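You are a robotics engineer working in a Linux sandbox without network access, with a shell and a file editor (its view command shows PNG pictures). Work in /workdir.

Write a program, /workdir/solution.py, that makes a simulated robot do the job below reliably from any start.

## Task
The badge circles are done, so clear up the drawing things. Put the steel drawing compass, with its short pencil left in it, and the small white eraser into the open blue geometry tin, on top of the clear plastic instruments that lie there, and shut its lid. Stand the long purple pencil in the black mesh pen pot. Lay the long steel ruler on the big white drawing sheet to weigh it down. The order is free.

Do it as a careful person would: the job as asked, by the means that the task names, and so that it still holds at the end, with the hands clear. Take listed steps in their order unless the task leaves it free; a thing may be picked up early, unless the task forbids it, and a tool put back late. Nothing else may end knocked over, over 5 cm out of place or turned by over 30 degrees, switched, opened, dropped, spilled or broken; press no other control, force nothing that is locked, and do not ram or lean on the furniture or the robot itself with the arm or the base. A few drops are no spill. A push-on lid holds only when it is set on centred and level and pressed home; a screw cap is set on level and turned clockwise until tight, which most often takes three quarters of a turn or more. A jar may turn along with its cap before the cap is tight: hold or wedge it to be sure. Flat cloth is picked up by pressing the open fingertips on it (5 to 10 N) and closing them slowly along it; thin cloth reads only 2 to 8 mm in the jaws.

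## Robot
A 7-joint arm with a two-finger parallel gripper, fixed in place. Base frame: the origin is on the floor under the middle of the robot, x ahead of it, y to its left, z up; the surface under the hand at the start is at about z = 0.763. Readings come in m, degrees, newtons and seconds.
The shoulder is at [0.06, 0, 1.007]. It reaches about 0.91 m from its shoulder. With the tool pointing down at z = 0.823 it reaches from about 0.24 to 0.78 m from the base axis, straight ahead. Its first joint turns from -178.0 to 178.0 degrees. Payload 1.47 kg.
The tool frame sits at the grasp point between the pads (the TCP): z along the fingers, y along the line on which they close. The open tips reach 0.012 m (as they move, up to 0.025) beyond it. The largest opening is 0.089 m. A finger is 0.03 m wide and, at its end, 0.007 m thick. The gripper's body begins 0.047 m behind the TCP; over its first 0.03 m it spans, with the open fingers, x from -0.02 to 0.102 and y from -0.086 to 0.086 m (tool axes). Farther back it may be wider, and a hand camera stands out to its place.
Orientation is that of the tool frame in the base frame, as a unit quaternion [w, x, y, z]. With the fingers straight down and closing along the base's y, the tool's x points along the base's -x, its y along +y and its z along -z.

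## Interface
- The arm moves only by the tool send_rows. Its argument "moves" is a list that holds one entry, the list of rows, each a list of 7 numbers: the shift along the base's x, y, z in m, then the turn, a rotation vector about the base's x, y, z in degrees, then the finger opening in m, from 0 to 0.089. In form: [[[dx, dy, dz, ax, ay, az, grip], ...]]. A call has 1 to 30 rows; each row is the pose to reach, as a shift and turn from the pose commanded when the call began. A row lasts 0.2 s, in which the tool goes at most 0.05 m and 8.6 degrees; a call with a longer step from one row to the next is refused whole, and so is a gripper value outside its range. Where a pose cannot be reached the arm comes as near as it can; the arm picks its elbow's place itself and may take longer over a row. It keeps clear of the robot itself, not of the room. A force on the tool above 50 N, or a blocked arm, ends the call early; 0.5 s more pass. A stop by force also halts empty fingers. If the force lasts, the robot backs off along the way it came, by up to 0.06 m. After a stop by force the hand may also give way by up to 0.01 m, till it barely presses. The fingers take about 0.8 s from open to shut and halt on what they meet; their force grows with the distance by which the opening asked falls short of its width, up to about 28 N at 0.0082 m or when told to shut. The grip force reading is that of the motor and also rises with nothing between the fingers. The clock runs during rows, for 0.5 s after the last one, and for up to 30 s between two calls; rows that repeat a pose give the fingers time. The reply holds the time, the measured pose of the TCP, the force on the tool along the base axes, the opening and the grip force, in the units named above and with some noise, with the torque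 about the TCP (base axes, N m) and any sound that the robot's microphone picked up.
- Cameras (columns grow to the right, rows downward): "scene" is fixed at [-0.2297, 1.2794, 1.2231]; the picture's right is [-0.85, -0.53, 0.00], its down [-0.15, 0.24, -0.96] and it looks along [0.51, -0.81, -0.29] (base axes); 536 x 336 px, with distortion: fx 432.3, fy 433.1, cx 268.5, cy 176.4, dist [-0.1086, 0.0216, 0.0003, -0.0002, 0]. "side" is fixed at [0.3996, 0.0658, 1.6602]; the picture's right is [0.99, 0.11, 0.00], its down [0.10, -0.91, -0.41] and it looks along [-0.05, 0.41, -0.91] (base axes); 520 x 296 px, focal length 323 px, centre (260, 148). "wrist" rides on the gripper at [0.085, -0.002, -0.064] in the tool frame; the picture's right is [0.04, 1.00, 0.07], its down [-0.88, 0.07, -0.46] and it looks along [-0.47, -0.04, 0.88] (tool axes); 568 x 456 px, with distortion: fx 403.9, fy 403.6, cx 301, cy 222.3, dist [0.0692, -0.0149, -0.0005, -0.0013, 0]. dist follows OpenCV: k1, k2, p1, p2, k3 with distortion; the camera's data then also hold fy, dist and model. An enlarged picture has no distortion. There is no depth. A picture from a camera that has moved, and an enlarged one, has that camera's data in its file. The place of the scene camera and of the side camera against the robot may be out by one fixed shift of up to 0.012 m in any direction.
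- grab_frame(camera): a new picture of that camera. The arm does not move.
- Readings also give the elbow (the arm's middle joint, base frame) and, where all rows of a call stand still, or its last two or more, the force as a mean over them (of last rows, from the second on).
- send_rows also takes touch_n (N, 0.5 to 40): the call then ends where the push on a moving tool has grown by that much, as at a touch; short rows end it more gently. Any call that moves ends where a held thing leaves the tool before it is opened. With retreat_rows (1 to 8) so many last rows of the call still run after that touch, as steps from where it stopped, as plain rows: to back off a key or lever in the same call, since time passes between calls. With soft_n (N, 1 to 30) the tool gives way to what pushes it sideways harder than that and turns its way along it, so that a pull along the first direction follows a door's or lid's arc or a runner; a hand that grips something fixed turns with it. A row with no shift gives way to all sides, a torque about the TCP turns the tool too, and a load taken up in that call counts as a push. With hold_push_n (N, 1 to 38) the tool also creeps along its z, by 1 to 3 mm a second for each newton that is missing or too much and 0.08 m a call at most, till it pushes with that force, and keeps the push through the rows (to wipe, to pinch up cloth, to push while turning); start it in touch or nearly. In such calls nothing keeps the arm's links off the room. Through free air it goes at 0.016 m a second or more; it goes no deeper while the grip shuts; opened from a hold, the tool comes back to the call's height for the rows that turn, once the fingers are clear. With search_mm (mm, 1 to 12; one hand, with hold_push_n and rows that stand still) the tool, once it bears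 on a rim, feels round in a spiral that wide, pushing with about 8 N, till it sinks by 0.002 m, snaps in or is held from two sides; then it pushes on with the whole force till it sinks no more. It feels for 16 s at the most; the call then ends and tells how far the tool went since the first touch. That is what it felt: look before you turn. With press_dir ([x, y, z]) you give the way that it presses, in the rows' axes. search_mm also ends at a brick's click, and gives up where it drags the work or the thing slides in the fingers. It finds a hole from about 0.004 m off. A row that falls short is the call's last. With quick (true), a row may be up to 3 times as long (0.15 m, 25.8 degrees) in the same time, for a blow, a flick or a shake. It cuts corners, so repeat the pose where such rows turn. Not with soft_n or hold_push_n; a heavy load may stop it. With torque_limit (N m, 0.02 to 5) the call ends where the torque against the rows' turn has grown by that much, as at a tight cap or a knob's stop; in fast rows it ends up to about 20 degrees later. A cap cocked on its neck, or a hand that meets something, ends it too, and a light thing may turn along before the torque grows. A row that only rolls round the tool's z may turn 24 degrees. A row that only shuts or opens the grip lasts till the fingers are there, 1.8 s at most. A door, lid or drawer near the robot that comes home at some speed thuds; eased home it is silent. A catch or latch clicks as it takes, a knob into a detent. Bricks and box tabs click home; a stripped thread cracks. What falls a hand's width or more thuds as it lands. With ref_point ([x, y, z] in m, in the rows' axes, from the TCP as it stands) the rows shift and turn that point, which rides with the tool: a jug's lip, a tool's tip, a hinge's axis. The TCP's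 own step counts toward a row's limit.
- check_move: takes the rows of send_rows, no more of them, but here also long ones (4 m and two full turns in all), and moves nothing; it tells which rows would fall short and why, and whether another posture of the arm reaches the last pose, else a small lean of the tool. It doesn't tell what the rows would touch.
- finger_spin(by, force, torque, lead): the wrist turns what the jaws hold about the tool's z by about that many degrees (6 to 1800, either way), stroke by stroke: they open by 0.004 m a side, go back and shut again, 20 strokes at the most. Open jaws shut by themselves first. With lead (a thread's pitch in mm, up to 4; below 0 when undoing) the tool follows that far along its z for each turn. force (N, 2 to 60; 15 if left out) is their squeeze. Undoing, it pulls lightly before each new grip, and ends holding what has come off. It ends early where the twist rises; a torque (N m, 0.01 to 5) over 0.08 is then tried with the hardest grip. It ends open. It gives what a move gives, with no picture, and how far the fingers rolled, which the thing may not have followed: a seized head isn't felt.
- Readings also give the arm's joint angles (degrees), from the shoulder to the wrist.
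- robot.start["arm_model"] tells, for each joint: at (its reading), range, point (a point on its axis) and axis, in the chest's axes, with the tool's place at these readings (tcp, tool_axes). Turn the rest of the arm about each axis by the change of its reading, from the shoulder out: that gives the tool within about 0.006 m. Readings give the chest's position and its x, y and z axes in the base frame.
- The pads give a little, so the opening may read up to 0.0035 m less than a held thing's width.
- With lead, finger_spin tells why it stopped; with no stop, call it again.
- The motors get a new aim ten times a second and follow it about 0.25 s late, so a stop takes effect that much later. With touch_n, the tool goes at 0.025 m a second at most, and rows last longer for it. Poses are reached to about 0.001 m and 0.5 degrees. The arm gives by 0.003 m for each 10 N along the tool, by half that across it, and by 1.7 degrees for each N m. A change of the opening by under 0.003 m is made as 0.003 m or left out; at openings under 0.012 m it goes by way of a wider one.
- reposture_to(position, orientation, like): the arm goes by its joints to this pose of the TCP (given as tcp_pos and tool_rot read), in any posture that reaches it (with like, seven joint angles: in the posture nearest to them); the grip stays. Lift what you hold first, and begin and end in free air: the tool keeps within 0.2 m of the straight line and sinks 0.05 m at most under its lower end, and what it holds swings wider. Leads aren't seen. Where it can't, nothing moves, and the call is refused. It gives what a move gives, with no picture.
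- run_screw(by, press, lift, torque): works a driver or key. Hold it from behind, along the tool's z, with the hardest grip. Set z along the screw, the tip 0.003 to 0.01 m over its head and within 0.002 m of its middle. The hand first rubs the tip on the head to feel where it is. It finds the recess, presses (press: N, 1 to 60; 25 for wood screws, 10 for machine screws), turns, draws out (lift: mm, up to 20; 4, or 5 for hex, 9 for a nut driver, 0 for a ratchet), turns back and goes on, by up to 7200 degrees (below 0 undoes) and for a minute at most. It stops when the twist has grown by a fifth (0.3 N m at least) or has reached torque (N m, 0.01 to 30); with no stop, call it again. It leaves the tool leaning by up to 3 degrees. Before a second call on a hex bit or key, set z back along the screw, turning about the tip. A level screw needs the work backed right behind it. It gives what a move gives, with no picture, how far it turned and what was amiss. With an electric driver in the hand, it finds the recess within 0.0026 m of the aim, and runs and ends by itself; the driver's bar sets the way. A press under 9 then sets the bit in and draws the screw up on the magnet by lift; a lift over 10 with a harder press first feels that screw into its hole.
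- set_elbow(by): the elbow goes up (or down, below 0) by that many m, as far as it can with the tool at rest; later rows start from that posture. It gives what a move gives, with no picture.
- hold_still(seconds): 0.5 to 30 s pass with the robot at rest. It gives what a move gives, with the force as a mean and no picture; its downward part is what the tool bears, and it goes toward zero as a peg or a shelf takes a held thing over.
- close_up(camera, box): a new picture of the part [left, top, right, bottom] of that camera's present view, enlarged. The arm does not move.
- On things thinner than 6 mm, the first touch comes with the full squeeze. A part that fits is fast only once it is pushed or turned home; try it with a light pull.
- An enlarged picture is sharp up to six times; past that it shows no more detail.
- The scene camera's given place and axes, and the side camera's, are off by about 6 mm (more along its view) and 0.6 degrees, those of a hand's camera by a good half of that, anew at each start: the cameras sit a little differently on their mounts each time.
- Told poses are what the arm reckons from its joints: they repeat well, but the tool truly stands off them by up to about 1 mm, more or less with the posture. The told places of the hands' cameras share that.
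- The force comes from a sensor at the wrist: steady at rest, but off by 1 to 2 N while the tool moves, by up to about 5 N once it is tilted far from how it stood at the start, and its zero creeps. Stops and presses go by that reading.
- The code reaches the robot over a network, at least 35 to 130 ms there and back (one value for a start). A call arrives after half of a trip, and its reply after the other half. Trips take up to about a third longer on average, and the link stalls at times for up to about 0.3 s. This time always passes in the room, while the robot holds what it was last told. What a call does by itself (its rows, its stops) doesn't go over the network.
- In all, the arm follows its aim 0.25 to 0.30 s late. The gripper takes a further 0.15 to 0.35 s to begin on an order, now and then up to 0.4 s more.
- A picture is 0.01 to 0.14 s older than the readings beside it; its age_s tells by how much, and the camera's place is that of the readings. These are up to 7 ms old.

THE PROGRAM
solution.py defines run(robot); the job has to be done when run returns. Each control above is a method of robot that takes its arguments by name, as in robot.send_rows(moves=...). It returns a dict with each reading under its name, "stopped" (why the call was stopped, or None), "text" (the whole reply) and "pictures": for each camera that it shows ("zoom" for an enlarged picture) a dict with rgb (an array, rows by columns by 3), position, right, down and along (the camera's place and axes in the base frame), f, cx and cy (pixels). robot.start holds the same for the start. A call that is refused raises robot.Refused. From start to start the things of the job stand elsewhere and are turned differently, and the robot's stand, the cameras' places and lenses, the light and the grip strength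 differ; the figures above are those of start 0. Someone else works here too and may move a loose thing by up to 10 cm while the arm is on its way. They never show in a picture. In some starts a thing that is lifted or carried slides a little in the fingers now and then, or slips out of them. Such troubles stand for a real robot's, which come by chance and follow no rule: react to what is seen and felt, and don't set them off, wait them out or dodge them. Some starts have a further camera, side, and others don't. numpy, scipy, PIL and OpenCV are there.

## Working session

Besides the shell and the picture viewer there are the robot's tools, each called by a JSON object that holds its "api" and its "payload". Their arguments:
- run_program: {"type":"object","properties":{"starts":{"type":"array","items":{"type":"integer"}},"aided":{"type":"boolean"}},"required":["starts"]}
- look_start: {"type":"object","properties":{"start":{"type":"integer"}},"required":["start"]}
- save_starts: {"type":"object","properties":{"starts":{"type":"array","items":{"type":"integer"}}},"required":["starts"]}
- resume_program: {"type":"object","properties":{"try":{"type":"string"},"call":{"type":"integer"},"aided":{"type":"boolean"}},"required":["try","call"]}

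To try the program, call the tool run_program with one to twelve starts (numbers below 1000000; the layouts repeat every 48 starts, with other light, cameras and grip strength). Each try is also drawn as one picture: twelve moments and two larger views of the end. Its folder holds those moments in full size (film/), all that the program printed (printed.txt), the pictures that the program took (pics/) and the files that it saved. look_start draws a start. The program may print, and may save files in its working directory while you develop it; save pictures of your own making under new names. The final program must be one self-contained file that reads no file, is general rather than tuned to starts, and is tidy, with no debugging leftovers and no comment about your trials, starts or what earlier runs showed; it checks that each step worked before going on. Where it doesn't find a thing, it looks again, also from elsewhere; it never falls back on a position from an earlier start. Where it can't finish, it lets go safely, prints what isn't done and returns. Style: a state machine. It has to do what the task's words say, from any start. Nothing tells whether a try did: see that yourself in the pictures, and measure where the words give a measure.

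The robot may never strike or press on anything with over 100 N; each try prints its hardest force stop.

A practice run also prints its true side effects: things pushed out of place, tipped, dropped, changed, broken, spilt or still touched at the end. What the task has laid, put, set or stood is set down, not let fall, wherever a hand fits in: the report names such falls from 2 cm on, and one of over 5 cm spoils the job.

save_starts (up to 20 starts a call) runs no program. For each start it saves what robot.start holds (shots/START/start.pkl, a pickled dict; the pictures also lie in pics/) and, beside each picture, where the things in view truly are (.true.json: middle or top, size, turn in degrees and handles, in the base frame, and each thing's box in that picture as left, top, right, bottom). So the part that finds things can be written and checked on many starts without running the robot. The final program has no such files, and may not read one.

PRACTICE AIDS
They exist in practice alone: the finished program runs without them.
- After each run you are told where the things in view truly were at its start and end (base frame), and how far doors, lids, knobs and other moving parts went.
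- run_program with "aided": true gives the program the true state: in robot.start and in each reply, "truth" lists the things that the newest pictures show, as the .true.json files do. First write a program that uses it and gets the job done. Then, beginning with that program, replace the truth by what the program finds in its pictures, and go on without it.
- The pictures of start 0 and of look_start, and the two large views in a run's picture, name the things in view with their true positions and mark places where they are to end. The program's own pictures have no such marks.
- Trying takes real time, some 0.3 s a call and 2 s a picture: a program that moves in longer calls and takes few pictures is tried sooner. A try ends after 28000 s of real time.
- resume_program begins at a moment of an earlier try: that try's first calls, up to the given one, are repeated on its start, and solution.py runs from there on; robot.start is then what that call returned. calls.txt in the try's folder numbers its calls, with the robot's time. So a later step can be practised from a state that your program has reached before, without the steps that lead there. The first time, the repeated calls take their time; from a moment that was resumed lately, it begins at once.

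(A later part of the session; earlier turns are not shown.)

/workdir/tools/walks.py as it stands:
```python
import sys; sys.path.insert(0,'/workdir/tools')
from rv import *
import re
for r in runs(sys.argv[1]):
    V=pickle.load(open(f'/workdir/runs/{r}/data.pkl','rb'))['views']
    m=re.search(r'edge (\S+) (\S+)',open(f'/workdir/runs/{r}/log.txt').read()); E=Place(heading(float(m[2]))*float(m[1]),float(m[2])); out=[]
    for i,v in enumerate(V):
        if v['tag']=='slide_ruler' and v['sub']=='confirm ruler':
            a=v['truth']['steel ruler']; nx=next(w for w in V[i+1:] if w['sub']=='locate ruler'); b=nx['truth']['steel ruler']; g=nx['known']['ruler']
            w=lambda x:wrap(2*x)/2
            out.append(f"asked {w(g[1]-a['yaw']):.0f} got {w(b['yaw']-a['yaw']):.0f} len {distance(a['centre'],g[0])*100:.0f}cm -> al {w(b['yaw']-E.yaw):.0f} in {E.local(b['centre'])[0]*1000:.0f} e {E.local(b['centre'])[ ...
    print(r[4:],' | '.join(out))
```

{"api": "run_program", "payload": {"starts": [67,69,74,75,76,77,78,79,80,81,82,83], "aided": true}}

```text
start 67: the program ran to its end; ended at 396 s after 216 calls; force stops 0; side effects: none; picture: runs/025_start67/film.png
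truly, at the start (base frame, m): drawing compass middle [0.567, 0.472, 0.768], turned -46.0 degrees; geometry tin inside top [0.526, 0.259, 0.764], turned 139.0 degrees; eraser middle [0.767, 0.332, 0.768], turned 115.0 degrees; geometry tin lid middle [0.483, 0.21, 0.829], turned to 112.2 degrees (shut 0.0, open 115.0); long pencil middle [0.358, 0.42, 0.766], turned -58.0 degrees; pen pot top [0.257, 0.528, 0.766], turned 29.0 degrees; steel ruler middle [0.208, 0.43, 0.763], turned 145.0 degrees; drawing sheet middle [0.42, 0.673, 0.763], its own corners [[0.242, 0.712, 0.763], [0.443, 0.493, 0.763], [0.597, 0.635, 0.763], [0.397, 0.854, 0.763]], 100% lying open; pen pot middle [0.257, 0.528, 0.811], turned 29.0 degrees; compass head middle [0.527, 0.466, 0.768], turned to 11.8 degrees (shut 0.0, open 48.0)
truly, at the end (base frame, m): drawing compass middle [0.512, 0.269, 0.771], turned -113.0 degrees; geometry tin inside top [0.526, 0.26, 0.764], turned 139.0 degrees; eraser middle [0.575, 0.219, 0.772], turned 49.0 degrees; geometry tin lid middle [0.528, 0.262, 0.785], turned to -0.0 degrees (shut 0.0, open 115.0); long pencil middle [0.238, 0.543, 0.843], turned 139.0 degrees; pen pot top [0.257, 0.528, 0.766], turned 29.0 degrees; steel ruler middle [0.433, 0.677, 0.763], turned 105.0 degrees; drawing sheet middle [0.426, 0.675, 0.763], its own corners [[0.246, 0.702, 0.763], [0.461, 0.496, 0.763], [0.606, 0.648, 0.763], [0.392, 0.853, 0.763]], 100% lying open; pen pot middle [0.257, 0.528, 0.811], turned 29.0 degrees; left table drawer middle [0.295, 0.541, 0.668], slid to 0.0 (shut 0.0, open 0.3); compass head middle [0.491, 0.303, 0.771], turned to 11.8 degrees (shut 0.0, open 48.0); set square middle [0.486, 0.294, 0.765], turned 139.0 degrees; compass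 needle leg middle [0.526, 0.285, 0.769], turned to 23.6 degrees (shut 6.0, open 90.0); short pencil middle [0.518, 0.252, 0.771], turned -38.0 degrees; geometry tin middle [0.526, 0.26, 0.773], turned 139.0 degrees
truly, parts that move: geometry tin lid turns from 0 (shut) to 115 (open) degrees: 112.2 at the start, -0 to 112.3 on the way, -0 at the end; compass head turns from 0 (shut) to 48 (open) degrees: 11.8 at the start, 11.8 to 11.8 on the way, 11.8 at the end; right table drawer slides from 0 (shut) to 300 (open) mm: 0 at the start, 0 to 0 on the way, 0 at the end; compass needle leg turns from 6 (shut) to 90 (open) degrees: 23.6 at the start, 23.6 to 23.6 on the way, 23.6 at the end; compass clamp nut turns from 0 (shut) to 180 (open) degrees: 0 at the start, 0 to 0 on the way, 0 at the end; stapler arm turns from 0 (shut) to 6 (open) degrees: -0 at the start, -0 to -0 on the way, -0 at the end; glue stick knob turns from 0 (shut) to 180 (open) degrees: -0 at the start, -0 to -0 on the way, -0 at the end; left table drawer slides from 0 (shut) to 300 (open) mm: 0 at the start, 0 to 0 on the way, 0 at the end
[92 shut_lid] lid: the tin is no longer where it was

start 69: the program ran to its end; ended at 384 s after 215 calls; force stops 0; side effects: none; picture: runs/025_start69/film.png
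truly, at the start (base frame, m): drawing compass middle [0.53, 0.429, 0.768], turned -63.0 degrees; geometry tin inside top [0.492, 0.199, 0.764], turned 154.0 degrees; eraser middle [0.634, 0.322, 0.768], turned 176.0 degrees; geometry tin lid middle [0.471, 0.156, 0.832], turned to 92.6 degrees (shut 0.0, open 115.0); long pencil middle [0.335, 0.329, 0.766], turned -102.0 degrees; pen pot top [0.063, 0.554, 0.766], turned 85.0 degrees; steel ruler middle [0.233, 0.254, 0.763], turned -47.0 degrees; drawing sheet middle [0.367, 0.61, 0.762], its own corners [[0.189, 0.646, 0.762], [0.393, 0.43, 0.762], [0.545, 0.575, 0.762], [0.341, 0.79, 0.762]], 100% lying open; pen pot middle [0.063, 0.554, 0.811], turned 85.0 degrees; paper offcut middle [0.134, 0.776, 0.762], its own corners [[0.094, 0.778, 0.762], [0.165, 0.752, 0.762], [0.173, 0.774, 0.762], [0.103, 0.8, 0.762]], 100% lying open
truly, at the end (base frame, m): drawing compass middle [0.477, 0.206, 0.771], turned -99.0 degrees; geometry tin inside top [0.493, 0.2, 0.764], turned 154.0 degrees; eraser middle [0.551, 0.173, 0.772], turned -116.0 degrees; geometry tin lid middle [0.494, 0.202, 0.785], turned to -0.0 degrees (shut 0.0, open 115.0); long pencil middle [0.041, 0.562, 0.843], turned 159.0 degrees; pen pot top [0.063, 0.554, 0.766], turned 85.0 degrees; steel ruler middle [0.339, 0.572, 0.763], turned -81.0 degrees; drawing sheet middle [0.366, 0.61, 0.763], its own corners [[0.187, 0.645, 0.762], [0.392, 0.43, 0.766], [0.544, 0.575, 0.762], [0.34, 0.79, 0.762]], 100% lying open; pen pot middle [0.063, 0.554, 0.811], turned 85.0 degrees; paper offcut middle [0.134, 0.776, 0.762], its own corners [[0.094, 0.778, 0.762], [0.165, 0.752, 0.762], [0.173, 0.774, 0.762], [0.103, 0.8, 0.762]], 100% lying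 open
truly, parts that move: geometry tin lid turns from 0 (shut) to 115 (open) degrees: 92.6 at the start, -0 to 110.4 on the way, -0 at the end; compass head turns from 0 (shut) to 48 (open) degrees: 11.8 at the start, 11.8 to 11.8 on the way, 11.8 at the end; compass needle leg turns from 6 (shut) to 90 (open) degrees: 23.6 at the start, 23.6 to 23.6 on the way, 23.6 at the end; compass clamp nut turns from 0 (shut) to 180 (open) degrees: 0 at the start, 0 to 0 on the way, 0 at the end; glue stick knob turns from 0 (shut) to 180 (open) degrees: -0 at the start, -0 to -0 on the way, -0 at the end
[92 shut_lid] lid: the tin is no longer where it was
[178 lay_ruler] ruler: the arm was stopped in row 18: the held thing left the tool; the commanded pose is now the measured one

start 74: the program ran to its end; ended at 494 s after 302 calls; force stops 0; side effects: none; picture: runs/025_start74/film.png
truly, at the start (base frame, m): drawing compass middle [0.597, 0.419, 0.765], turned -27.0 degrees; geometry tin inside top [0.479, 0.159, 0.761], turned 143.0 degrees; eraser middle [0.745, 0.262, 0.765], turned 95.0 degrees; geometry tin lid middle [0.441, 0.108, 0.826], turned to 110.7 degrees (shut 0.0, open 115.0); long pencil middle [0.365, 0.339, 0.763], turned 11.0 degrees; pen pot top [0.128, 0.577, 0.763], turned -49.0 degrees; steel ruler middle [0.158, 0.373, 0.76], turned 139.0 degrees; drawing sheet middle [0.438, 0.617, 0.76], its own corners [[0.261, 0.656, 0.76], [0.461, 0.436, 0.76], [0.616, 0.578, 0.76], [0.416, 0.797, 0.76]], 100% lying open; set square middle [0.437, 0.191, 0.762], turned 143.0 degrees; geometry tin middle [0.479, 0.159, 0.77], turned 143.0 degrees; protractor middle [0.51, 0.135, 0.762], turned 145.0 degrees; compass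 head middle [0.561, 0.401, 0.765], turned to 11.8 degrees (shut 0.0, open 48.0); compass needle leg middle [0.582, 0.434, 0.763], turned to 23.6 degrees (shut 6.0, open 90.0); short pencil middle [0.614, 0.424, 0.765], turned 49.0 degrees
truly, at the end (base frame, m): drawing compass middle [0.465, 0.167, 0.768], turned -109.0 degrees; geometry tin inside top [0.48, 0.159, 0.761], turned 143.0 degrees; eraser middle [0.533, 0.124, 0.769], turned 53.0 degrees; geometry tin lid middle [0.481, 0.161, 0.782], turned to -0.0 degrees (shut 0.0, open 115.0); long pencil middle [0.117, 0.581, 0.83], turned -21.0 degrees; pen pot top [0.128, 0.577, 0.763], turned -49.0 degrees; steel ruler middle [0.452, 0.62, 0.76], turned 107.0 degrees; drawing sheet middle [0.439, 0.617, 0.76], its own corners [[0.261, 0.656, 0.76], [0.461, 0.437, 0.76], [0.616, 0.578, 0.76], [0.416, 0.798, 0.76]], 100% lying open; pen pot middle [0.128, 0.577, 0.808], turned -49.0 degrees; paper offcut middle [0.208, 0.787, 0.76], its own corners [[0.169, 0.789, 0.76], [0.239, 0.762, 0.76], [0.248, 0.785, 0.76], [0.178, 0.812, 0.76]], 100% lying open; left table drawer middle [0.313, 0.485, 0.665], slid to 0.0 (shut 0.0, open 0.3)
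truly, parts that move: geometry tin lid turns from 0 (shut) to 115 (open) degrees: 110.7 at the start, -0 to 110.7 on the way, -0 at the end; compass head turns from 0 (shut) to 48 (open) degrees: 11.8 at the start, 11.8 to 11.8 on the way, 11.8 at the end; compass needle leg turns from 6 (shut) to 90 (open) degrees: 23.6 at the start, 23.6 to 23.6 on the way, 23.6 at the end; right table drawer slides from 0 (shut) to 300 (open) mm: 0 at the start, 0 to 0 on the way, 0 at the end; compass clamp nut turns from 0 (shut) to 180 (open) degrees: 0 at the start, 0 to 0 on the way, 0 at the end; left table drawer slides from 0 (shut) to 300 (open) mm: 0 at the start, 0 to 0 on the way, 0 at the end; silver safety pin point turns from 0 (shut) to 28 (open) degrees: 0 at the start, 0 to 0 on the way, 0 at the end; stapler arm turns from 0 (shut) to 6 (open) degrees: -0 at the start, -0 to -0 on the way, -0 at the end

start 75: the program ran to its end; ended at 398 s after 223 calls; force stops 0; side effects: none; picture: runs/025_start75/film.png
truly, at the start (base frame, m): drawing compass middle [0.456, 0.475, 0.773], turned -45.0 degrees; geometry tin inside top [0.465, 0.194, 0.769], turned 104.0 degrees; eraser middle [0.608, 0.264, 0.774], turned -172.0 degrees; geometry tin lid middle [0.402, 0.178, 0.834], turned to 112.0 degrees (shut 0.0, open 115.0); long pencil middle [0.313, 0.366, 0.771], turned -178.0 degrees; pen pot top [0.166, 0.477, 0.772], turned -87.0 degrees; steel ruler middle [0.217, 0.28, 0.768], turned -37.0 degrees; drawing sheet middle [0.281, 0.659, 0.768], its own corners [[0.1, 0.675, 0.768], [0.326, 0.482, 0.768], [0.462, 0.642, 0.768], [0.236, 0.835, 0.768]], 100% lying open; compass head middle [0.417, 0.469, 0.773], turned to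 11.8 degrees (shut 0.0, open 48.0); set square middle [0.452, 0.245, 0.77], turned 104.0 degrees; short pencil middle [0.474, 0.474, 0.773], turned 31.0 degrees; compass clamp nut middle [0.493, 0.476, 0.773], turned to 0.0 degrees (shut 0.0, open 180.0); compass needle leg middle [0.447, 0.494, 0.771], turned to 23.6 degrees (shut 6.0, open 90.0); geometry tin middle [0.465, 0.194, 0.779], turned 104.0 degrees; protractor middle [0.474, 0.156, 0.77], turned 106.0 degrees; pen pot middle [0.166, 0.477, 0.817], turned -87.0 degrees
truly, at the end (base frame, m): drawing compass middle [0.478, 0.181, 0.776], turned 33.0 degrees; geometry tin inside top [0.466, 0.194, 0.769], turned 104.0 degrees; eraser middle [0.451, 0.256, 0.777], turned -166.0 degrees; geometry tin lid middle [0.469, 0.195, 0.79], turned to -0.0 degrees (shut 0.0, open 115.0); long pencil middle [0.153, 0.483, 0.841], turned 150.0 degrees; pen pot top [0.166, 0.477, 0.772], turned -87.0 degrees; steel ruler middle [0.293, 0.664, 0.768], turned -68.0 degrees; drawing sheet middle [0.28, 0.659, 0.768], its own corners [[0.099, 0.677, 0.768], [0.324, 0.483, 0.768], [0.461, 0.642, 0.768], [0.236, 0.836, 0.768]], 100% lying open; pen pot middle [0.166, 0.477, 0.817], turned -87.0 degrees
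truly, parts that move: geometry tin lid turns from 0 (shut) to 115 (open) degrees: 112 at the start, -0 to 112 on the way, -0 at the end; compass head turns from 0 (shut) to 48 (open) degrees: 11.8 at the start, 11.8 to 11.8 on the way, 11.8 at the end; compass clamp nut turns from 0 (shut) to 180 (open) degrees: 0 at the start, 0 to 0 on the way, 0 at the end; compass needle leg turns from 6 (shut) to 90 (open) degrees: 23.6 at the start, 23.6 to 23.6 on the way, 23.6 at the end

start 76: the program ran to its end; ended at 476 s after 297 calls; force stops 0; side effects: none; picture: runs/025_start76/film.png
truly, at the start (base frame, m): drawing compass middle [0.449, 0.536, 0.765], turned -42.0 degrees; geometry tin inside top [0.391, 0.318, 0.761], turned 128.0 degrees; eraser middle [0.496, 0.377, 0.766], turned 165.0 degrees; geometry tin lid middle [0.35, 0.287, 0.829], turned to 96.4 degrees (shut 0.0, open 115.0); long pencil middle [0.275, 0.437, 0.763], turned 43.0 degrees; pen pot top [0.089, 0.61, 0.764], turned 61.0 degrees; steel ruler middle [0.128, 0.373, 0.76], turned -37.0 degrees; drawing sheet middle [0.267, 0.694, 0.76], its own corners [[0.086, 0.707, 0.76], [0.315, 0.519, 0.76], [0.448, 0.681, 0.76], [0.219, 0.869, 0.76]], 100% lying open; pen pot middle [0.089, 0.61, 0.809], turned 61.0 degrees
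truly, at the end (base frame, m): drawing compass middle [0.41, 0.31, 0.768], turned 55.0 degrees; geometry tin inside top [0.391, 0.318, 0.761], turned 127.0 degrees; eraser middle [0.356, 0.37, 0.769], turned -143.0 degrees; geometry tin lid middle [0.394, 0.32, 0.782], turned to -0.0 degrees (shut 0.0, open 115.0); long pencil middle [0.079, 0.618, 0.831], turned -26.0 degrees; pen pot top [0.089, 0.61, 0.764], turned 61.0 degrees; steel ruler middle [0.279, 0.697, 0.76], turned -66.0 degrees; drawing sheet middle [0.267, 0.694, 0.76], its own corners [[0.085, 0.708, 0.76], [0.315, 0.518, 0.76], [0.448, 0.68, 0.76], [0.219, 0.869, 0.76]], 100% lying open; pen pot middle [0.089, 0.61, 0.809], turned 61.0 degrees; left table drawer middle [0.161, 0.546, 0.665], slid to 0.0 (shut 0.0, open 0.3); paper offcut middle [0.015, 0.83, 0.76], its own corners [[-0.024, 0.826, 0.76], [0.049, 0.81, 0.76], [0.054, 0.833, 0.76], [-0.019, 0.85, 0.76]], 100% lying open; set square middle [0.359, 0.361, 0.762], turned 128.0 degrees
truly, parts that move: geometry tin lid turns from 0 (shut) to 115 (open) degrees: 96.4 at the start, -0 to 110.2 on the way, -0 at the end; compass head turns from 0 (shut) to 48 (open) degrees: 11.8 at the start, 11.8 to 11.8 on the way, 11.8 at the end; compass clamp nut turns from 0 (shut) to 180 (open) degrees: 0 at the start, 0 to 0 on the way, 0 at the end; compass needle leg turns from 6 (shut) to 90 (open) degrees: 23.6 at the start, 23.6 to 23.6 on the way, 23.6 at the end; left table drawer slides from 0 (shut) to 300 (open) mm: 0 at the start, 0 to 0 on the way, 0 at the end
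[219 pick_ruler] ruler: the arm was stopped in row 11: the held thing left the tool; the commanded pose is now the measured one

start 77: the program ran to its end; ended at 389 s after 217 calls; force stops 0; side effects: none; picture: runs/025_start77/film.png
truly, at the start (base frame, m): drawing compass middle [0.528, 0.419, 0.767], turned -54.0 degrees; geometry tin inside top [0.537, 0.141, 0.763], turned 121.0 degrees; eraser middle [0.641, 0.176, 0.768], turned -103.0 degrees; geometry tin lid middle [0.48, 0.107, 0.827], turned to 114.2 degrees (shut 0.0, open 115.0); long pencil middle [0.355, 0.359, 0.765], turned 78.0 degrees; pen pot top [0.113, 0.642, 0.766], turned 56.0 degrees; steel ruler middle [0.152, 0.348, 0.762], turned 134.0 degrees; drawing sheet middle [0.391, 0.611, 0.762], its own corners [[0.215, 0.659, 0.762], [0.405, 0.43, 0.762], [0.566, 0.564, 0.762], [0.377, 0.793, 0.762]], 100% lying open; compass head middle [0.488, 0.419, 0.767], turned to 11.8 degrees (shut 0.0, open 48.0); short pencil middle [0.546, 0.415, 0.767], turned 22.0 degrees; compass needle leg middle [0.522, 0.439, 0.765], turned to 23.6 degrees (shut 6.0, open 90.0); compass clamp nut middle [0.564, 0.414, 0.767], turned to 0.0 degrees (shut 0.0, open 180.0); set square middle [0.509, 0.187, 0.764], turned 121.0 degrees; geometry tin middle [0.537, 0.141, 0.773], turned 121.0 degrees; protractor middle [0.557, 0.108, 0.764], turned 123.0 degrees; sketch pen middle [0.698, 0.486, 0.766], turned 43.0 degrees
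truly, at the end (base frame, m): drawing compass middle [0.527, 0.157, 0.77], turned -131.0 degrees; geometry tin inside top [0.538, 0.142, 0.763], turned 121.0 degrees; eraser middle [0.572, 0.09, 0.771], turned -149.0 degrees; geometry tin lid middle [0.54, 0.143, 0.784], turned to -0.0 degrees (shut 0.0, open 115.0); long pencil middle [0.103, 0.65, 0.833], turned -29.0 degrees; pen pot top [0.113, 0.642, 0.766], turned 56.0 degrees; steel ruler middle [0.404, 0.614, 0.762], turned 103.0 degrees; drawing sheet middle [0.39, 0.612, 0.762], its own corners [[0.215, 0.659, 0.762], [0.404, 0.43, 0.762], [0.566, 0.565, 0.762], [0.376, 0.793, 0.762]], 100% lying open; pen pot middle [0.113, 0.642, 0.811], turned 56.0 degrees; paper offcut middle [0.169, 0.792, 0.762], its own corners [[0.13, 0.796, 0.762], [0.199, 0.766, 0.762], [0.208, 0.788, 0.762], [0.14, 0.818, 0.762]], 100% lying open; left table drawer middle [0.259, 0.486, 0.667], slid to 0.0 (shut 0.0, open 0.3); paper offcut middle [0.251, 0.843, 0.762], its own corners [[0.24, 0.874, 0.762], [0.231, 0.817, 0.762], [0.261, 0.812, 0.762], [0.27, 0.869, 0.762]], 100% lying open
truly, parts that move: geometry tin lid turns from 0 (shut) to 115 (open) degrees: 114.2 at the start, -0 to 114.2 on the way, -0 at the end; compass head turns from 0 (shut) to 48 (open) degrees: 11.8 at the start, 11.8 to 11.8 on the way, 11.8 at the end; compass needle leg turns from 6 (shut) to 90 (open) degrees: 23.6 at the start, 23.6 to 23.6 on the way, 23.6 at the end; compass clamp nut turns from 0 (shut) to 180 (open) degrees: 0 at the start, 0 to 0 on the way, 0 at the end; right table drawer slides from 0 (shut) to 300 (open) mm: 0 at the start, 0 to 0 on the way, 0 at the end; left table drawer slides from 0 (shut) to 300 (open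) mm: 0 at the start, 0 to 0 on the way, 0 at the end

start 78: the program ran to its end; ended at 393 s after 213 calls; force stops 0; side effects: none; picture: runs/025_start78/film.png
truly, at the start (base frame, m): drawing compass middle [0.515, 0.512, 0.761], turned -38.0 degrees; geometry tin inside top [0.466, 0.281, 0.758], turned 147.0 degrees; eraser middle [0.608, 0.39, 0.762], turned -176.0 degrees; geometry tin lid middle [0.44, 0.241, 0.826], turned to 91.8 degrees (shut 0.0, open 115.0); long pencil middle [0.314, 0.458, 0.76], turned 177.0 degrees; pen pot top [0.025, 0.541, 0.76], turned -41.0 degrees; steel ruler middle [0.366, 0.241, 0.756], turned -29.0 degrees; drawing sheet middle [0.338, 0.693, 0.756], its own corners [[0.158, 0.719, 0.756], [0.373, 0.514, 0.756], [0.518, 0.667, 0.756], [0.302, 0.871, 0.756]], 100% lying open; pen pot middle [0.025, 0.541, 0.805], turned -41.0 degrees; compass head middle [0.477, 0.502, 0.761], turned to 11.8 degrees (shut 0.0, open 48.0); set square middle [0.422, 0.31, 0.759], turned 147.0 degrees; left table drawer middle [0.222, 0.552, 0.661], slid to 0.0 (shut 0.0, open 0.3); compass needle leg middle [0.504, 0.531, 0.76], turned to 23.6 degrees (shut 6.0, open 90.0); short pencil middle [0.533, 0.514, 0.762], turned 37.0 degrees; geometry tin middle [0.466, 0.281, 0.767], turned 147.0 degrees; compass clamp nut middle [0.551, 0.517, 0.762], turned to 0.0 degrees (shut 0.0, open 180.0)
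truly, at the end (base frame, m): drawing compass middle [0.452, 0.289, 0.765], turned -104.0 degrees; geometry tin inside top [0.466, 0.281, 0.758], turned 147.0 degrees; eraser middle [0.521, 0.249, 0.765], turned -123.0 degrees; geometry tin lid middle [0.468, 0.284, 0.779], turned to -0.0 degrees (shut 0.0, open 115.0); long pencil middle [0.002, 0.548, 0.837], turned 165.0 degrees; pen pot top [0.025, 0.541, 0.76], turned -41.0 degrees; steel ruler middle [0.342, 0.705, 0.757], turned -17.0 degrees; drawing sheet middle [0.337, 0.693, 0.756], its own corners [[0.157, 0.719, 0.756], [0.373, 0.515, 0.756], [0.518, 0.667, 0.756], [0.302, 0.871, 0.756]], 100% lying open; pen pot middle [0.025, 0.541, 0.805], turned -41.0 degrees; left table drawer middle [0.222, 0.552, 0.661], slid to 0.0 (shut 0.0, open 0.3)
truly, parts that move: geometry tin lid turns from 0 (shut) to 115 (open) degrees: 91.8 at the start, -0 to 109.8 on the way, -0 at the end; compass head turns from 0 (shut) to 48 (open) degrees: 11.8 at the start, 11.8 to 11.8 on the way, 11.8 at the end; left table drawer slides from 0 (shut) to 300 (open) mm: 0 at the start, 0 to 0 on the way, 0 at the end; compass needle leg turns from 6 (shut) to 90 (open) degrees: 23.6 at the start, 23.6 to 23.6 on the way, 23.6 at the end; compass clamp nut turns from 0 (shut) to 180 (open) degrees: 0 at the start, 0 to 0 on the way, 0 at the end; right table drawer slides from 0 (shut) to 300 (open) mm: 0 at the start, 0 to 0 on the way, 0 at the end; glue stick knob turns from 0 (shut) to 180 (open) degrees: -0 at the start, -0 to -0 on the way, -0 at the end

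start 79: the program ran to its end; ended at 396 s after 229 calls; force stops 0; side effects: none; picture: runs/025_start79/film.png
truly, at the start (base frame, m): drawing compass middle [0.524, 0.53, 0.768], turned -37.0 degrees; geometry tin inside top [0.483, 0.206, 0.765], turned 107.0 degrees; eraser middle [0.693, 0.386, 0.769], turned -94.0 degrees; geometry tin lid middle [0.435, 0.191, 0.833], turned to 94.8 degrees (shut 0.0, open 115.0); long pencil middle [0.385, 0.459, 0.766], turned 105.0 degrees; pen pot top [0.082, 0.52, 0.767], turned 127.0 degrees; steel ruler middle [0.259, 0.343, 0.763], turned -45.0 degrees; drawing sheet middle [0.353, 0.716, 0.763], its own corners [[0.173, 0.74, 0.763], [0.39, 0.538, 0.763], [0.533, 0.691, 0.763], [0.315, 0.893, 0.763]], 100% lying open; geometry tin middle [0.483, 0.206, 0.774], turned 107.0 degrees; protractor middle [0.495, 0.169, 0.765], turned 109.0 degrees; set square middle [0.468, 0.257, 0.765], turned 107.0 degrees
truly, at the end (base frame, m): geometry tin inside top [0.484, 0.206, 0.765], turned 107.0 degrees; eraser middle [0.468, 0.267, 0.772], turned 17.0 degrees; geometry tin lid middle [0.487, 0.207, 0.785], turned to -0.0 degrees (shut 0.0, open 115.0); long pencil middle [0.071, 0.525, 0.834], turned -23.0 degrees; pen pot top [0.082, 0.52, 0.767], turned 127.0 degrees; steel ruler middle [0.367, 0.718, 0.764], turned -70.0 degrees; drawing sheet middle [0.353, 0.715, 0.763], its own corners [[0.173, 0.74, 0.763], [0.389, 0.537, 0.767], [0.533, 0.69, 0.763], [0.316, 0.893, 0.763]], 100% lying open; pen pot middle [0.082, 0.52, 0.812], turned 127.0 degrees; left table drawer middle [0.239, 0.574, 0.668], slid to 0.0 (shut 0.0, open 0.3)
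truly, parts that move: geometry tin lid turns from 0 (shut) to 115 (open) degrees: 94.8 at the start, -0 to 110.7 on the way, -0 at the end; right table drawer slides from 0 (shut) to 300 (open) mm: 0 at the start, 0 to 0 on the way, 0 at the end; compass head turns from 0 (shut) to 48 (open) degrees: 11.8 at the start, 11.8 to 11.8 on the way, 11.8 at the end; compass needle leg turns from 6 (shut) to 90 (open) degrees: 23.6 at the start, 23.6 to 23.6 on the way, 23.6 at the end; compass clamp nut turns from 0 (shut) to 180 (open) degrees: 0 at the start, 0 to 0 on the way, 0 at the end; glue stick knob turns from 0 (shut) to 180 (open) degrees: -0 at the start, -0 to -0 on the way, -0 at the end; left table drawer slides from 0 (shut) to 300 (open) mm: 0 at the start, 0 to 0 on the way, 0 at the end

start 80: the program ran to its end; ended at 384 s after 210 calls; force stops 0; side effects: none; picture: runs/025_start80/film.png
truly, at the start (base frame, m): drawing compass middle [0.579, 0.464, 0.756], turned -55.0 degrees; geometry tin inside top [0.544, 0.26, 0.753], turned 127.0 degrees; eraser middle [0.727, 0.248, 0.757], turned -81.0 degrees; geometry tin lid middle [0.505, 0.231, 0.821], turned to 93.3 degrees (shut 0.0, open 115.0); long pencil middle [0.303, 0.444, 0.754], turned 63.0 degrees; pen pot top [0.208, 0.571, 0.755], turned 56.0 degrees; steel ruler middle [0.414, 0.324, 0.751], turned 63.0 degrees; drawing sheet middle [0.419, 0.658, 0.751], its own corners [[0.24, 0.685, 0.751], [0.454, 0.479, 0.751], [0.599, 0.631, 0.751], [0.385, 0.836, 0.751]], 100% lying open; geometry tin middle [0.544, 0.26, 0.762], turned 127.0 degrees; protractor middle [0.568, 0.229, 0.753], turned 129.0 degrees; set square middle [0.512, 0.303, 0.753],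 turned 127.0 degrees
truly, at the end (base frame, m): drawing compass middle [0.534, 0.274, 0.759], turned -124.0 degrees; geometry tin inside top [0.545, 0.261, 0.753], turned 127.0 degrees; eraser middle [0.586, 0.212, 0.76], turned -143.0 degrees; geometry tin lid middle [0.548, 0.263, 0.773], turned to -0.0 degrees (shut 0.0, open 115.0); long pencil middle [0.198, 0.576, 0.822], turned -32.0 degrees; pen pot top [0.208, 0.571, 0.755], turned 56.0 degrees; steel ruler middle [0.434, 0.662, 0.751], turned 108.0 degrees; drawing sheet middle [0.418, 0.658, 0.751], its own corners [[0.239, 0.686, 0.751], [0.451, 0.479, 0.751], [0.598, 0.629, 0.751], [0.385, 0.836, 0.751]], 100% lying open; pen pot middle [0.208, 0.571, 0.8], turned 56.0 degrees; paper offcut middle [0.179, 0.812, 0.751], its own corners [[0.139, 0.812, 0.751], [0.211, 0.789, 0.751], [0.218, 0.812, 0.751], [0.146, 0.835, 0.751]], 100% lying open
truly, parts that move: geometry tin lid turns from 0 (shut) to 115 (open) degrees: 93.3 at the start, -0 to 109.7 on the way, -0 at the end; compass head turns from 0 (shut) to 48 (open) degrees: 11.8 at the start, 11.8 to 11.8 on the way, 11.8 at the end; compass needle leg turns from 6 (shut) to 90 (open) degrees: 23.6 at the start, 23.6 to 23.6 on the way, 23.6 at the end; compass clamp nut turns from 0 (shut) to 180 (open) degrees: 0 at the start, 0 to 0 on the way, 0 at the end

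start 81: the program ran to its end; ended at 582 s after 411 calls; force stops 0; side effects: none; picture: runs/025_start81/film.png
truly, at the start (base frame, m): drawing compass middle [0.495, 0.477, 0.77], turned -47.0 degrees; geometry tin inside top [0.479, 0.155, 0.766], turned 170.0 degrees; eraser middle [0.7, 0.332, 0.77], turned 11.0 degrees; geometry tin lid middle [0.468, 0.091, 0.831], turned to 112.2 degrees (shut 0.0, open 115.0); long pencil middle [0.331, 0.369, 0.768], turned -73.0 degrees; pen pot top [0.146, 0.579, 0.768], turned 52.0 degrees; steel ruler middle [0.198, 0.303, 0.765], turned -45.0 degrees; drawing sheet middle [0.315, 0.655, 0.765], its own corners [[0.135, 0.677, 0.765], [0.354, 0.477, 0.765], [0.496, 0.633, 0.765], [0.276, 0.832, 0.765]], 100% lying open; geometry tin middle [0.479, 0.155, 0.775], turned 170.0 degrees; set square middle [0.427, 0.165, 0.767], turned 170.0 degrees; protractor middle [0.518, 0.148, 0.767], turned 172.0 degrees
truly, at the end (base frame, m): drawing compass middle [0.465, 0.157, 0.773], turned -83.0 degrees; geometry tin inside top [0.481, 0.155, 0.766], turned 169.0 degrees; eraser middle [0.543, 0.145, 0.774], turned 79.0 degrees; geometry tin lid middle [0.482, 0.158, 0.787], turned to -0.0 degrees (shut 0.0, open 115.0); long pencil middle [0.134, 0.587, 0.838], turned 148.0 degrees; pen pot top [0.146, 0.579, 0.768], turned 52.0 degrees; steel ruler middle [0.326, 0.657, 0.765], turned -68.0 degrees; drawing sheet middle [0.318, 0.656, 0.765], its own corners [[0.138, 0.683, 0.765], [0.352, 0.478, 0.765], [0.497, 0.629, 0.765], [0.283, 0.835, 0.765]], 100% lying open; pen pot middle [0.146, 0.579, 0.813], turned 52.0 degrees; left table drawer middle [0.202, 0.512, 0.67], slid to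 0.0 (shut 0.0, open 0.3); paper offcut middle [0.07, 0.803, 0.765], its own corners [[0.031, 0.801, 0.765], [0.103, 0.781, 0.765], [0.11, 0.804, 0.765], [0.037, 0.824, 0.765]], 100% lying open
truly, parts that move: geometry tin lid turns from 0 (shut) to 115 (open) degrees: 112.2 at the start, -0 to 112.3 on the way, -0 at the end; compass clamp nut turns from 0 (shut) to 180 (open) degrees: 0 at the start, 0 to 0 on the way, 0 at the end; compass head turns from 0 (shut) to 48 (open) degrees: 11.8 at the start, 11.8 to 11.8 on the way, 11.8 at the end; compass needle leg turns from 6 (shut) to 90 (open) degrees: 23.6 at the start, 23.6 to 23.6 on the way, 23.6 at the end; right table drawer slides from 0 (shut) to 300 (open) mm: 0 at the start, 0 to 0 on the way, 0 at the end; glue stick knob turns from 0 (shut) to 180 (open) degrees: -0 at the start, -0 to -0 on the way, -0 at the end; silver safety pin point turns from 0 (shut) to 28 (open) degrees: 0 at the start, 0 to 0 on the way, 0 at the end; left table drawer slides from 0 (shut) to 300 (open) mm: 0 at the start, 0 to 0 on the way, 0 at the end

start 82: the program ran to its end; ended at 397 s after 230 calls; force stops 0; side effects: none; picture: runs/025_start82/film.png
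truly, at the start (base frame, m): drawing compass middle [0.611, 0.429, 0.771], turned -52.0 degrees; geometry tin inside top [0.507, 0.151, 0.767], turned 131.0 degrees; eraser middle [0.778, 0.255, 0.772], turned 144.0 degrees; geometry tin lid middle [0.472, 0.122, 0.836], turned to 88.1 degrees (shut 0.0, open 115.0); long pencil middle [0.448, 0.326, 0.769], turned -165.0 degrees; pen pot top [0.19, 0.459, 0.77], turned 92.0 degrees; steel ruler middle [0.314, 0.274, 0.766], turned -48.0 degrees; drawing sheet middle [0.482, 0.618, 0.766], its own corners [[0.307, 0.67, 0.766], [0.491, 0.436, 0.766], [0.656, 0.566, 0.766], [0.473, 0.8, 0.766]], 100% lying open; pen pot middle [0.19, 0.459, 0.815], turned 92.0 degrees; set square middle [0.472, 0.191, 0.768], turned 131.0 degrees; geometry tin middle [0.507, 0.151, 0.777], turned 131.0 degrees; compass head middle [0.571, 0.428, 0.771], turned to 11.8 degrees (shut 0.0, open 48.0); protractor middle [0.532, 0.121, 0.768], turned 133.0 degrees
truly, at the end (base frame, m): drawing compass middle [0.499, 0.165, 0.774], turned -123.0 degrees; geometry tin inside top [0.51, 0.153, 0.767], turned 128.0 degrees; eraser middle [0.551, 0.106, 0.775], turned 39.0 degrees; geometry tin lid middle [0.513, 0.155, 0.788], turned to -0.0 degrees (shut 0.0, open 115.0); long pencil middle [0.177, 0.466, 0.839], turned 148.0 degrees; pen pot top [0.19, 0.459, 0.77], turned 92.0 degrees; steel ruler middle [0.496, 0.618, 0.766], turned -78.0 degrees; drawing sheet middle [0.481, 0.617, 0.766], its own corners [[0.307, 0.671, 0.766], [0.489, 0.436, 0.766], [0.655, 0.564, 0.766], [0.474, 0.799, 0.766]], 100% lying open; pen pot middle [0.19, 0.459, 0.815], turned 92.0 degrees; compass head middle [0.484, 0.202, 0.774], turned to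 11.8 degrees (shut 0.0, open 48.0)
truly, parts that move: geometry tin lid turns from 0 (shut) to 115 (open) degrees: 88.1 at the start, -0 to 110.3 on the way, -0 at the end; compass head turns from 0 (shut) to 48 (open) degrees: 11.8 at the start, 11.8 to 11.8 on the way, 11.8 at the end; compass clamp nut turns from 0 (shut) to 180 (open) degrees: 0 at the start, 0 to 0 on the way, 0 at the end; compass needle leg turns from 6 (shut) to 90 (open) degrees: 23.6 at the start, 23.6 to 23.6 on the way, 23.6 at the end; glue stick knob turns from 0 (shut) to 180 (open) degrees: -0 at the start, -0 to -0 on the way, -0 at the end

start 83: the program ran to its end; ended at 411 s after 233 calls; force stops 0; side effects: none; picture: runs/025_start83/film.png
truly, at the start (base frame, m): drawing compass middle [0.524, 0.461, 0.771], turned -48.0 degrees; geometry tin inside top [0.518, 0.247, 0.768], turned 158.0 degrees; eraser middle [0.623, 0.366, 0.772], turned 37.0 degrees; geometry tin lid middle [0.498, 0.196, 0.835], turned to 100.0 degrees (shut 0.0, open 115.0); long pencil middle [0.336, 0.36, 0.769], turned 59.0 degrees; pen pot top [0.272, 0.497, 0.77], turned -85.0 degrees; steel ruler middle [0.266, 0.268, 0.766], turned -39.0 degrees; drawing sheet middle [0.352, 0.645, 0.766], its own corners [[0.17, 0.66, 0.766], [0.398, 0.469, 0.766], [0.533, 0.63, 0.766], [0.306, 0.821, 0.766]], 100% lying open; set square middle [0.469, 0.267, 0.768], turned 158.0 degrees; geometry tin middle [0.518, 0.247, 0.777], turned 158.0 degrees; protractor middle [0.554, 0.233, 0.768], turned 160.0 degrees; compass head middle [0.484, 0.457, 0.771], turned to 11.8 degrees (shut 0.0, open 48.0); short pencil middle [0.542, 0.459, 0.771], turned 27.0 degrees; pen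 pot middle [0.272, 0.497, 0.815], turned -85.0 degrees; compass needle leg middle [0.516, 0.481, 0.769], turned to 23.6 degrees (shut 6.0, open 90.0); compass clamp nut middle [0.561, 0.459, 0.772], turned to 0.0 degrees (shut 0.0, open 180.0)
truly, at the end (base frame, m): drawing compass middle [0.502, 0.252, 0.774], turned -94.0 degrees; geometry tin inside top [0.518, 0.247, 0.768], turned 158.0 degrees; eraser middle [0.577, 0.226, 0.775], turned 68.0 degrees; geometry tin lid middle [0.52, 0.25, 0.788], turned to -0.0 degrees (shut 0.0, open 115.0); long pencil middle [0.265, 0.507, 0.837], turned -44.0 degrees; pen pot top [0.272, 0.497, 0.77], turned -85.0 degrees; steel ruler middle [0.363, 0.649, 0.767], turned -67.0 degrees; drawing sheet middle [0.352, 0.646, 0.766], its own corners [[0.171, 0.661, 0.766], [0.399, 0.47, 0.766], [0.533, 0.632, 0.766], [0.305, 0.822, 0.766]], 100% lying open; pen pot middle [0.272, 0.497, 0.815], turned -85.0 degrees; compass head middle [0.471, 0.278, 0.775], turned to 11.8 degrees (shut 0.0, open 48.0); set square middle [0.469, 0.267, 0.768], turned 158.0 degrees; compass needle leg middle [0.51, 0.272, 0.773], turned to 23.6 degrees (shut 6.0, open 90.0); short pencil middle [0.513, 0.238, 0.775], turned -19.0 degrees; geometry tin middle [0.518, 0.247, 0.777], turned 158.0 degrees
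truly, parts that move: geometry tin lid turns from 0 (shut) to 115 (open) degrees: 100 at the start, -0 to 110 on the way, -0 at the end; compass head turns from 0 (shut) to 48 (open) degrees: 11.8 at the start, 11.8 to 11.8 on the way, 11.8 at the end; compass needle leg turns from 6 (shut) to 90 (open) degrees: 23.6 at the start, 23.6 to 23.6 on the way, 23.6 at the end; compass clamp nut turns from 0 (shut) to 180 (open) degrees: 0 at the start, 0 to 0 on the way, 0 at the end
```

```bash
cd /workdir && python3 tools/walks.py '025*' | cut -c1-330; sed -n '/^\[172 /,/^\[183 /p' runs/025_start69/log.txt | cut -c1-200 | head -16; echo;  sed -n '/^\[214 /,/^\[221 /p' runs/025_start76/log.txt | cut -c1-200 | head -12
```

```text
start67 asked -56 got -53 len 4cm -> al 48 in 33 e 18
start69 asked -58 got -55 len 14cm -> al 33 in 30 e 15
start74 asked -65 got -19 len 4cm -> al 76 in 34 e 13 | asked -46 got -16 len 1cm -> al 60 in 32 e 12 | asked -30 got -28 len 0cm -> al 32 in 36 e 12
start75 asked -62 got -58 len 26cm -> al 34 in 29 e 27
start76 asked -61 got -49 len 5cm -> al 42 in 30 e 18 | asked -12 got -11 len 0cm -> al 31 in 32 e 18
start77 asked -63 got -55 len 1cm -> al 38 in 33 e 15
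start78 asked 32 got 30 len 11cm -> al -47 in 29 e -21
start79 asked -56 got -55 len 1cm -> al 31 in 28 e 3
start80 asked 15 got 15 len 10cm -> al 30 in 30 e -9
start81 asked 64 got 58 len 11cm -> al -36 in 36 e -6 | asked 66 got -42 len 30cm -> al -78 in 20 e 24 | asked -72 got -18 len 1cm -> al 84 in 34 e 24 | asked -54 got -47 len 0cm -> al 37 in 34 e 24
start82 asked -62 got -59 len 2cm -> al 33 in 32 e 3
start83 asked -60 got -58 len 16cm -> al 32 in 30 e 12
[172 306s]    . send_rows 9 5 [0.1059, 0.2704, 0.7671] w 0.0449 f [0.0, 0.1, -0.4]   q [62, 30, 50, 143, -62, 86, 86]  
[173 307s]    . send_rows 1  [0.1061, 0.2704, 0.7672] w 0.0195 f [0.1, 0.1, -0.2]   q [62, 30, 50, 143, -62, 86, 86]  
[174 307s] MOVED steel ruler [-0.002  0.     0.008] now [0.127, 0.342, 0.771] tcp [0.1067, 0.2707, 0.7731] last seen at call 173
[174 308s]    . send_rows 1  [0.1067, 0.2707, 0.7731] w 0.0007 f [1.6, -0.7, 6.4]   q [61, 29, 52, 143, -61, 86, 86]  
[175 309s]    . send_rows 1  [0.1065, 0.2707, 0.7731] w 0.0007 f [0.9, -0.6, 6.3]   q [61, 29, 52, 143, -61, 86, 86]  
[176 312s]    . send_rows 13  [0.1201, 0.267, 0.8227] w 0.0007 f [0.1, 0.3, -0.7] [-0.07, 0.02, 0.0] in hand [75. -0.  7.] q [60, -25, 26, 166, 2, 38, 5]  
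[176 312s] STATE lay_ruler ruler
[178 316s]    . send_rows 18  [0.3877, 0.5372, 0.8176] w 0.0 f [0.1, 0.1, 0.0] [0.0, 0.02, -0.01] in hand [ 43. -50.  47.] q [44, 38, 20, 93, -27, 47, -23] stopped in row 18: the held thing left the t
[178 316s] PRINT ruler: the arm was stopped in row 18: the held thing left the tool; the commanded pose is now the measured one
[178 316s] STATE recover ruler
[179 317s]    . send_rows 1  [0.3875, 0.5371, 0.8176] w 0.0 f [0.1, -0.2, -0.1] [0.03, 0.01, 0.0] in hand [ 43. -50.  47.] q [44, 38, 20, 93, -27, 47, -23]  
[180 318s]    . send_rows 2  [0.3875, 0.5369, 0.8367] w 0.0 f [-0.3, 0.1, -0.1]   q [44, 36, 20, 93, -26, 49, -24]  
[180 318s] STATE choose ruler
[180 318s] STATE look_at_sheet ruler
[181 322s]    . send_rows 13  [0.3327, 0.5433, 1.1061] w 0.0888 f [-0.2, -0.1, -0.2]   q [39, 5, 25, 100, -3, 48, 2]  
[182 324s]    . reposture_to 0  [0.3327, 0.543, 1.1052] w 0.0888 f [0.0, 0.2, -0.2]   q [53, 4, 11, 100, -1, 48, 0]  

[214 348s]    . send_rows 11  [0.0171, 0.3246, 0.7642] w 0.0448 f [0.0, 0.3, 0.7]   q [93, 33, 32, 127, -53, 86, 81]  
[215 350s]    . send_rows 9 5 [0.0601, 0.318, 0.7652] w 0.0448 f [-0.3, 0.4, 0.4]   q [88, 28, 30, 134, -56, 81, 80]  
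[216 352s]    . send_rows 1  [0.0601, 0.318, 0.7653] w 0.02 f [-0.1, 0.2, 0.4]   q [88, 28, 30, 134, -56, 81, 80]  
[217 352s] MOVED steel ruler [0.001 0.    0.008] now [0.078, 0.391, 0.768] tcp [0.0612, 0.3187, 0.7711] last seen at call 216
[217 353s]    . send_rows 1  [0.0612, 0.3187, 0.7711] w 0.0008 f [0.9, 0.4, 5.3]   q [88, 28, 31, 134, -56, 82, 80]  
[218 354s]    . send_rows 1  [0.0611, 0.3187, 0.771] w 0.0008 f [0.5, 0.1, 5.1]   q [88, 28, 31, 134, -56, 82, 80]  
[219 356s]    . send_rows 13  [0.0705, 0.3169, 0.8142] w 0.0 f [0.1, 0.5, 0.0] [-0.08, 0.02, -0.03] in hand [ 73. -15.  52.] q [71, -8, 29, 154, -27, 44, 38] stopped in row 11: the held thing left the
[219 356s] PRINT ruler: the arm was stopped in row 11: the held thing left the tool; the commanded pose is now the measured one
[219 356s] STATE recover ruler
[220 357s]    . send_rows 1  [0.0707, 0.3169, 0.814] w 0.0 f [0.0, 0.4, 0.2] [-0.07, 0.01, -0.02] in hand [ 73. -16.  52.] q [71, -8, 29, 153, -27, 44, 38]  
[221 358s]    . send_rows 3  [0.07, 0.3167, 0.8345] w 0.0 f [-0.2, 0.3, 0.4]   q [72, -12, 29, 153, -23, 47, 34]  
```

```bash
cd /workdir && cat tools/walks.py; sed -n '/STATE size_up_ruler/,$p' runs/025_start81/log.txt | grep -v '   \. ' | sed -n '5,22p' | cut -c1-220
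```

```text
import sys; sys.path.insert(0,'/workdir/tools')
from rv import *
import re
for r in runs(sys.argv[1]):
    V=pickle.load(open(f'/workdir/runs/{r}/data.pkl','rb'))['views']
    m=re.search(r'edge (\S+) (\S+)',open(f'/workdir/runs/{r}/log.txt').read()); E=Place(heading(float(m[2]))*float(m[1]),float(m[2])); out=[]
    for i,v in enumerate(V):
        if v['tag']=='slide_ruler' and v['sub']=='confirm ruler':
            a=v['truth']['steel ruler']; nx=next(w for w in V[i+1:] if w['sub']=='locate ruler'); b=nx['truth']['steel ruler']; g=nx['known']['ruler']
            w=lambda x:wrap(2*x)/2
            out.append(f"asked {w(g[1]-a['yaw']):.0f} got {w(b['yaw']-a['yaw']):.0f} len {distance(a['centre'],g[0])*100:.0f}cm -> al {w(b['yaw']-E.yaw):.0f} in {E.local(b['centre'])[0]*1000:.0f} e {E.local(b['centre'])[1]*100:.0f}")
    print(r[4:],' | '.join(out))
[125 228s]    unreachable would fall short: row 3, 4, 5 (row 3: the arm would meet the robot's body; short by 0.021 m and 13.0 degrees; no clear posture reaches the last pose f
[126 228s]    unreachable would fall short: row 3, 4, 5 (row 3: the arm would meet the robot's body; short by 0.019 m and 12.0 degrees; another posture of the arm reaches the l
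[128 228s]    unreachable would fall short: row 3, 4, 5 (row 3: the arm would meet the robot's body; short by 0.013 m and 8.0 degrees; no clear posture reaches the last pose fr
[129 228s]    unreachable would fall short: row 3, 4, 5 (row 3: the arm would meet the robot's body; short by 0.032 m and 20.0 degrees; another posture of the arm reaches the l
[130 228s]    unreachable would fall short: row 5 (row 5: the arm would meet the robot's body; short by 0.056 m and 0.0 degrees; no clear posture reaches the last pose from her
[132 228s]    unreachable would fall short: row 3, 4 (row 3: the arm would meet the robot's body; short by 0.026 m and 16.0 degrees; another posture of the arm reaches the last
[133 228s]    unreachable would fall short: row 3, 4, 5 (row 3: the arm would meet the robot's body; short by 0.026 m and 16.0 degrees; another posture of the arm reaches the l
[134 228s]    unreachable would fall short: row 4, 5 (row 4: the arm would meet the robot's body; short by 0.032 m and 0.0 degrees; no clear posture reaches the last pose from 
[136 228s]    unreachable would fall short: row 3, 4, 5 (row 3: the arm would meet the robot's body; short by 0.019 m and 12.0 degrees; another posture of the arm reaches the l
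[137 228s]    unreachable would fall short: row 3, 4 (row 3: the arm would meet the robot's body; short by 0.038 m and 24.0 degrees; another posture of the arm reaches the last
[138 228s]    unreachable would fall short: row 4, 5 (row 4: the arm would meet the robot's body; short by 0.033 m and 0.0 degrees; no clear posture reaches the last pose from 
[139 228s]    unreachable would fall short: row 3, 4, 5 (row 3: the arm would meet the robot's body; short by 0.016 m and 10.0 degrees; no clear posture reaches the last pose f
[140 228s]    unreachable would fall short: row 3 (row 3: the arm would meet the robot's body; short by 0.038 m and 24.0 degrees; another posture of the arm reaches the last po
[142 228s]    unreachable would fall short: row 3 (row 3: the arm would meet the robot's body; short by 0.032 m and 20.0 degrees; another posture of the arm reaches the last po
[144 228s]    unreachable would fall short: row 3, 4, 5 (row 3: the arm would meet the robot's body; short by 0.044 m and 27.0 degrees; another posture of the arm reaches the l
[145 228s]    unreachable would fall short: row 4, 5, 6 (row 4: the arm would meet the robot's body; short by 0.045 m and 29.0 degrees; no clear posture reaches the last pose f
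[147 228s]    unreachable would fall short: row 4, 5, 6 (row 4: the arm would meet the robot's body; short by 0.039 m and 24.0 degrees; another posture of the arm reaches the l
[148 228s]    unreachable would fall short: row 4, 5, 6 (row 4: joint 7 at its end (1 is at the shoulder); short by 0.047 m and 30.0 degrees; no clear posture reaches the last 
```

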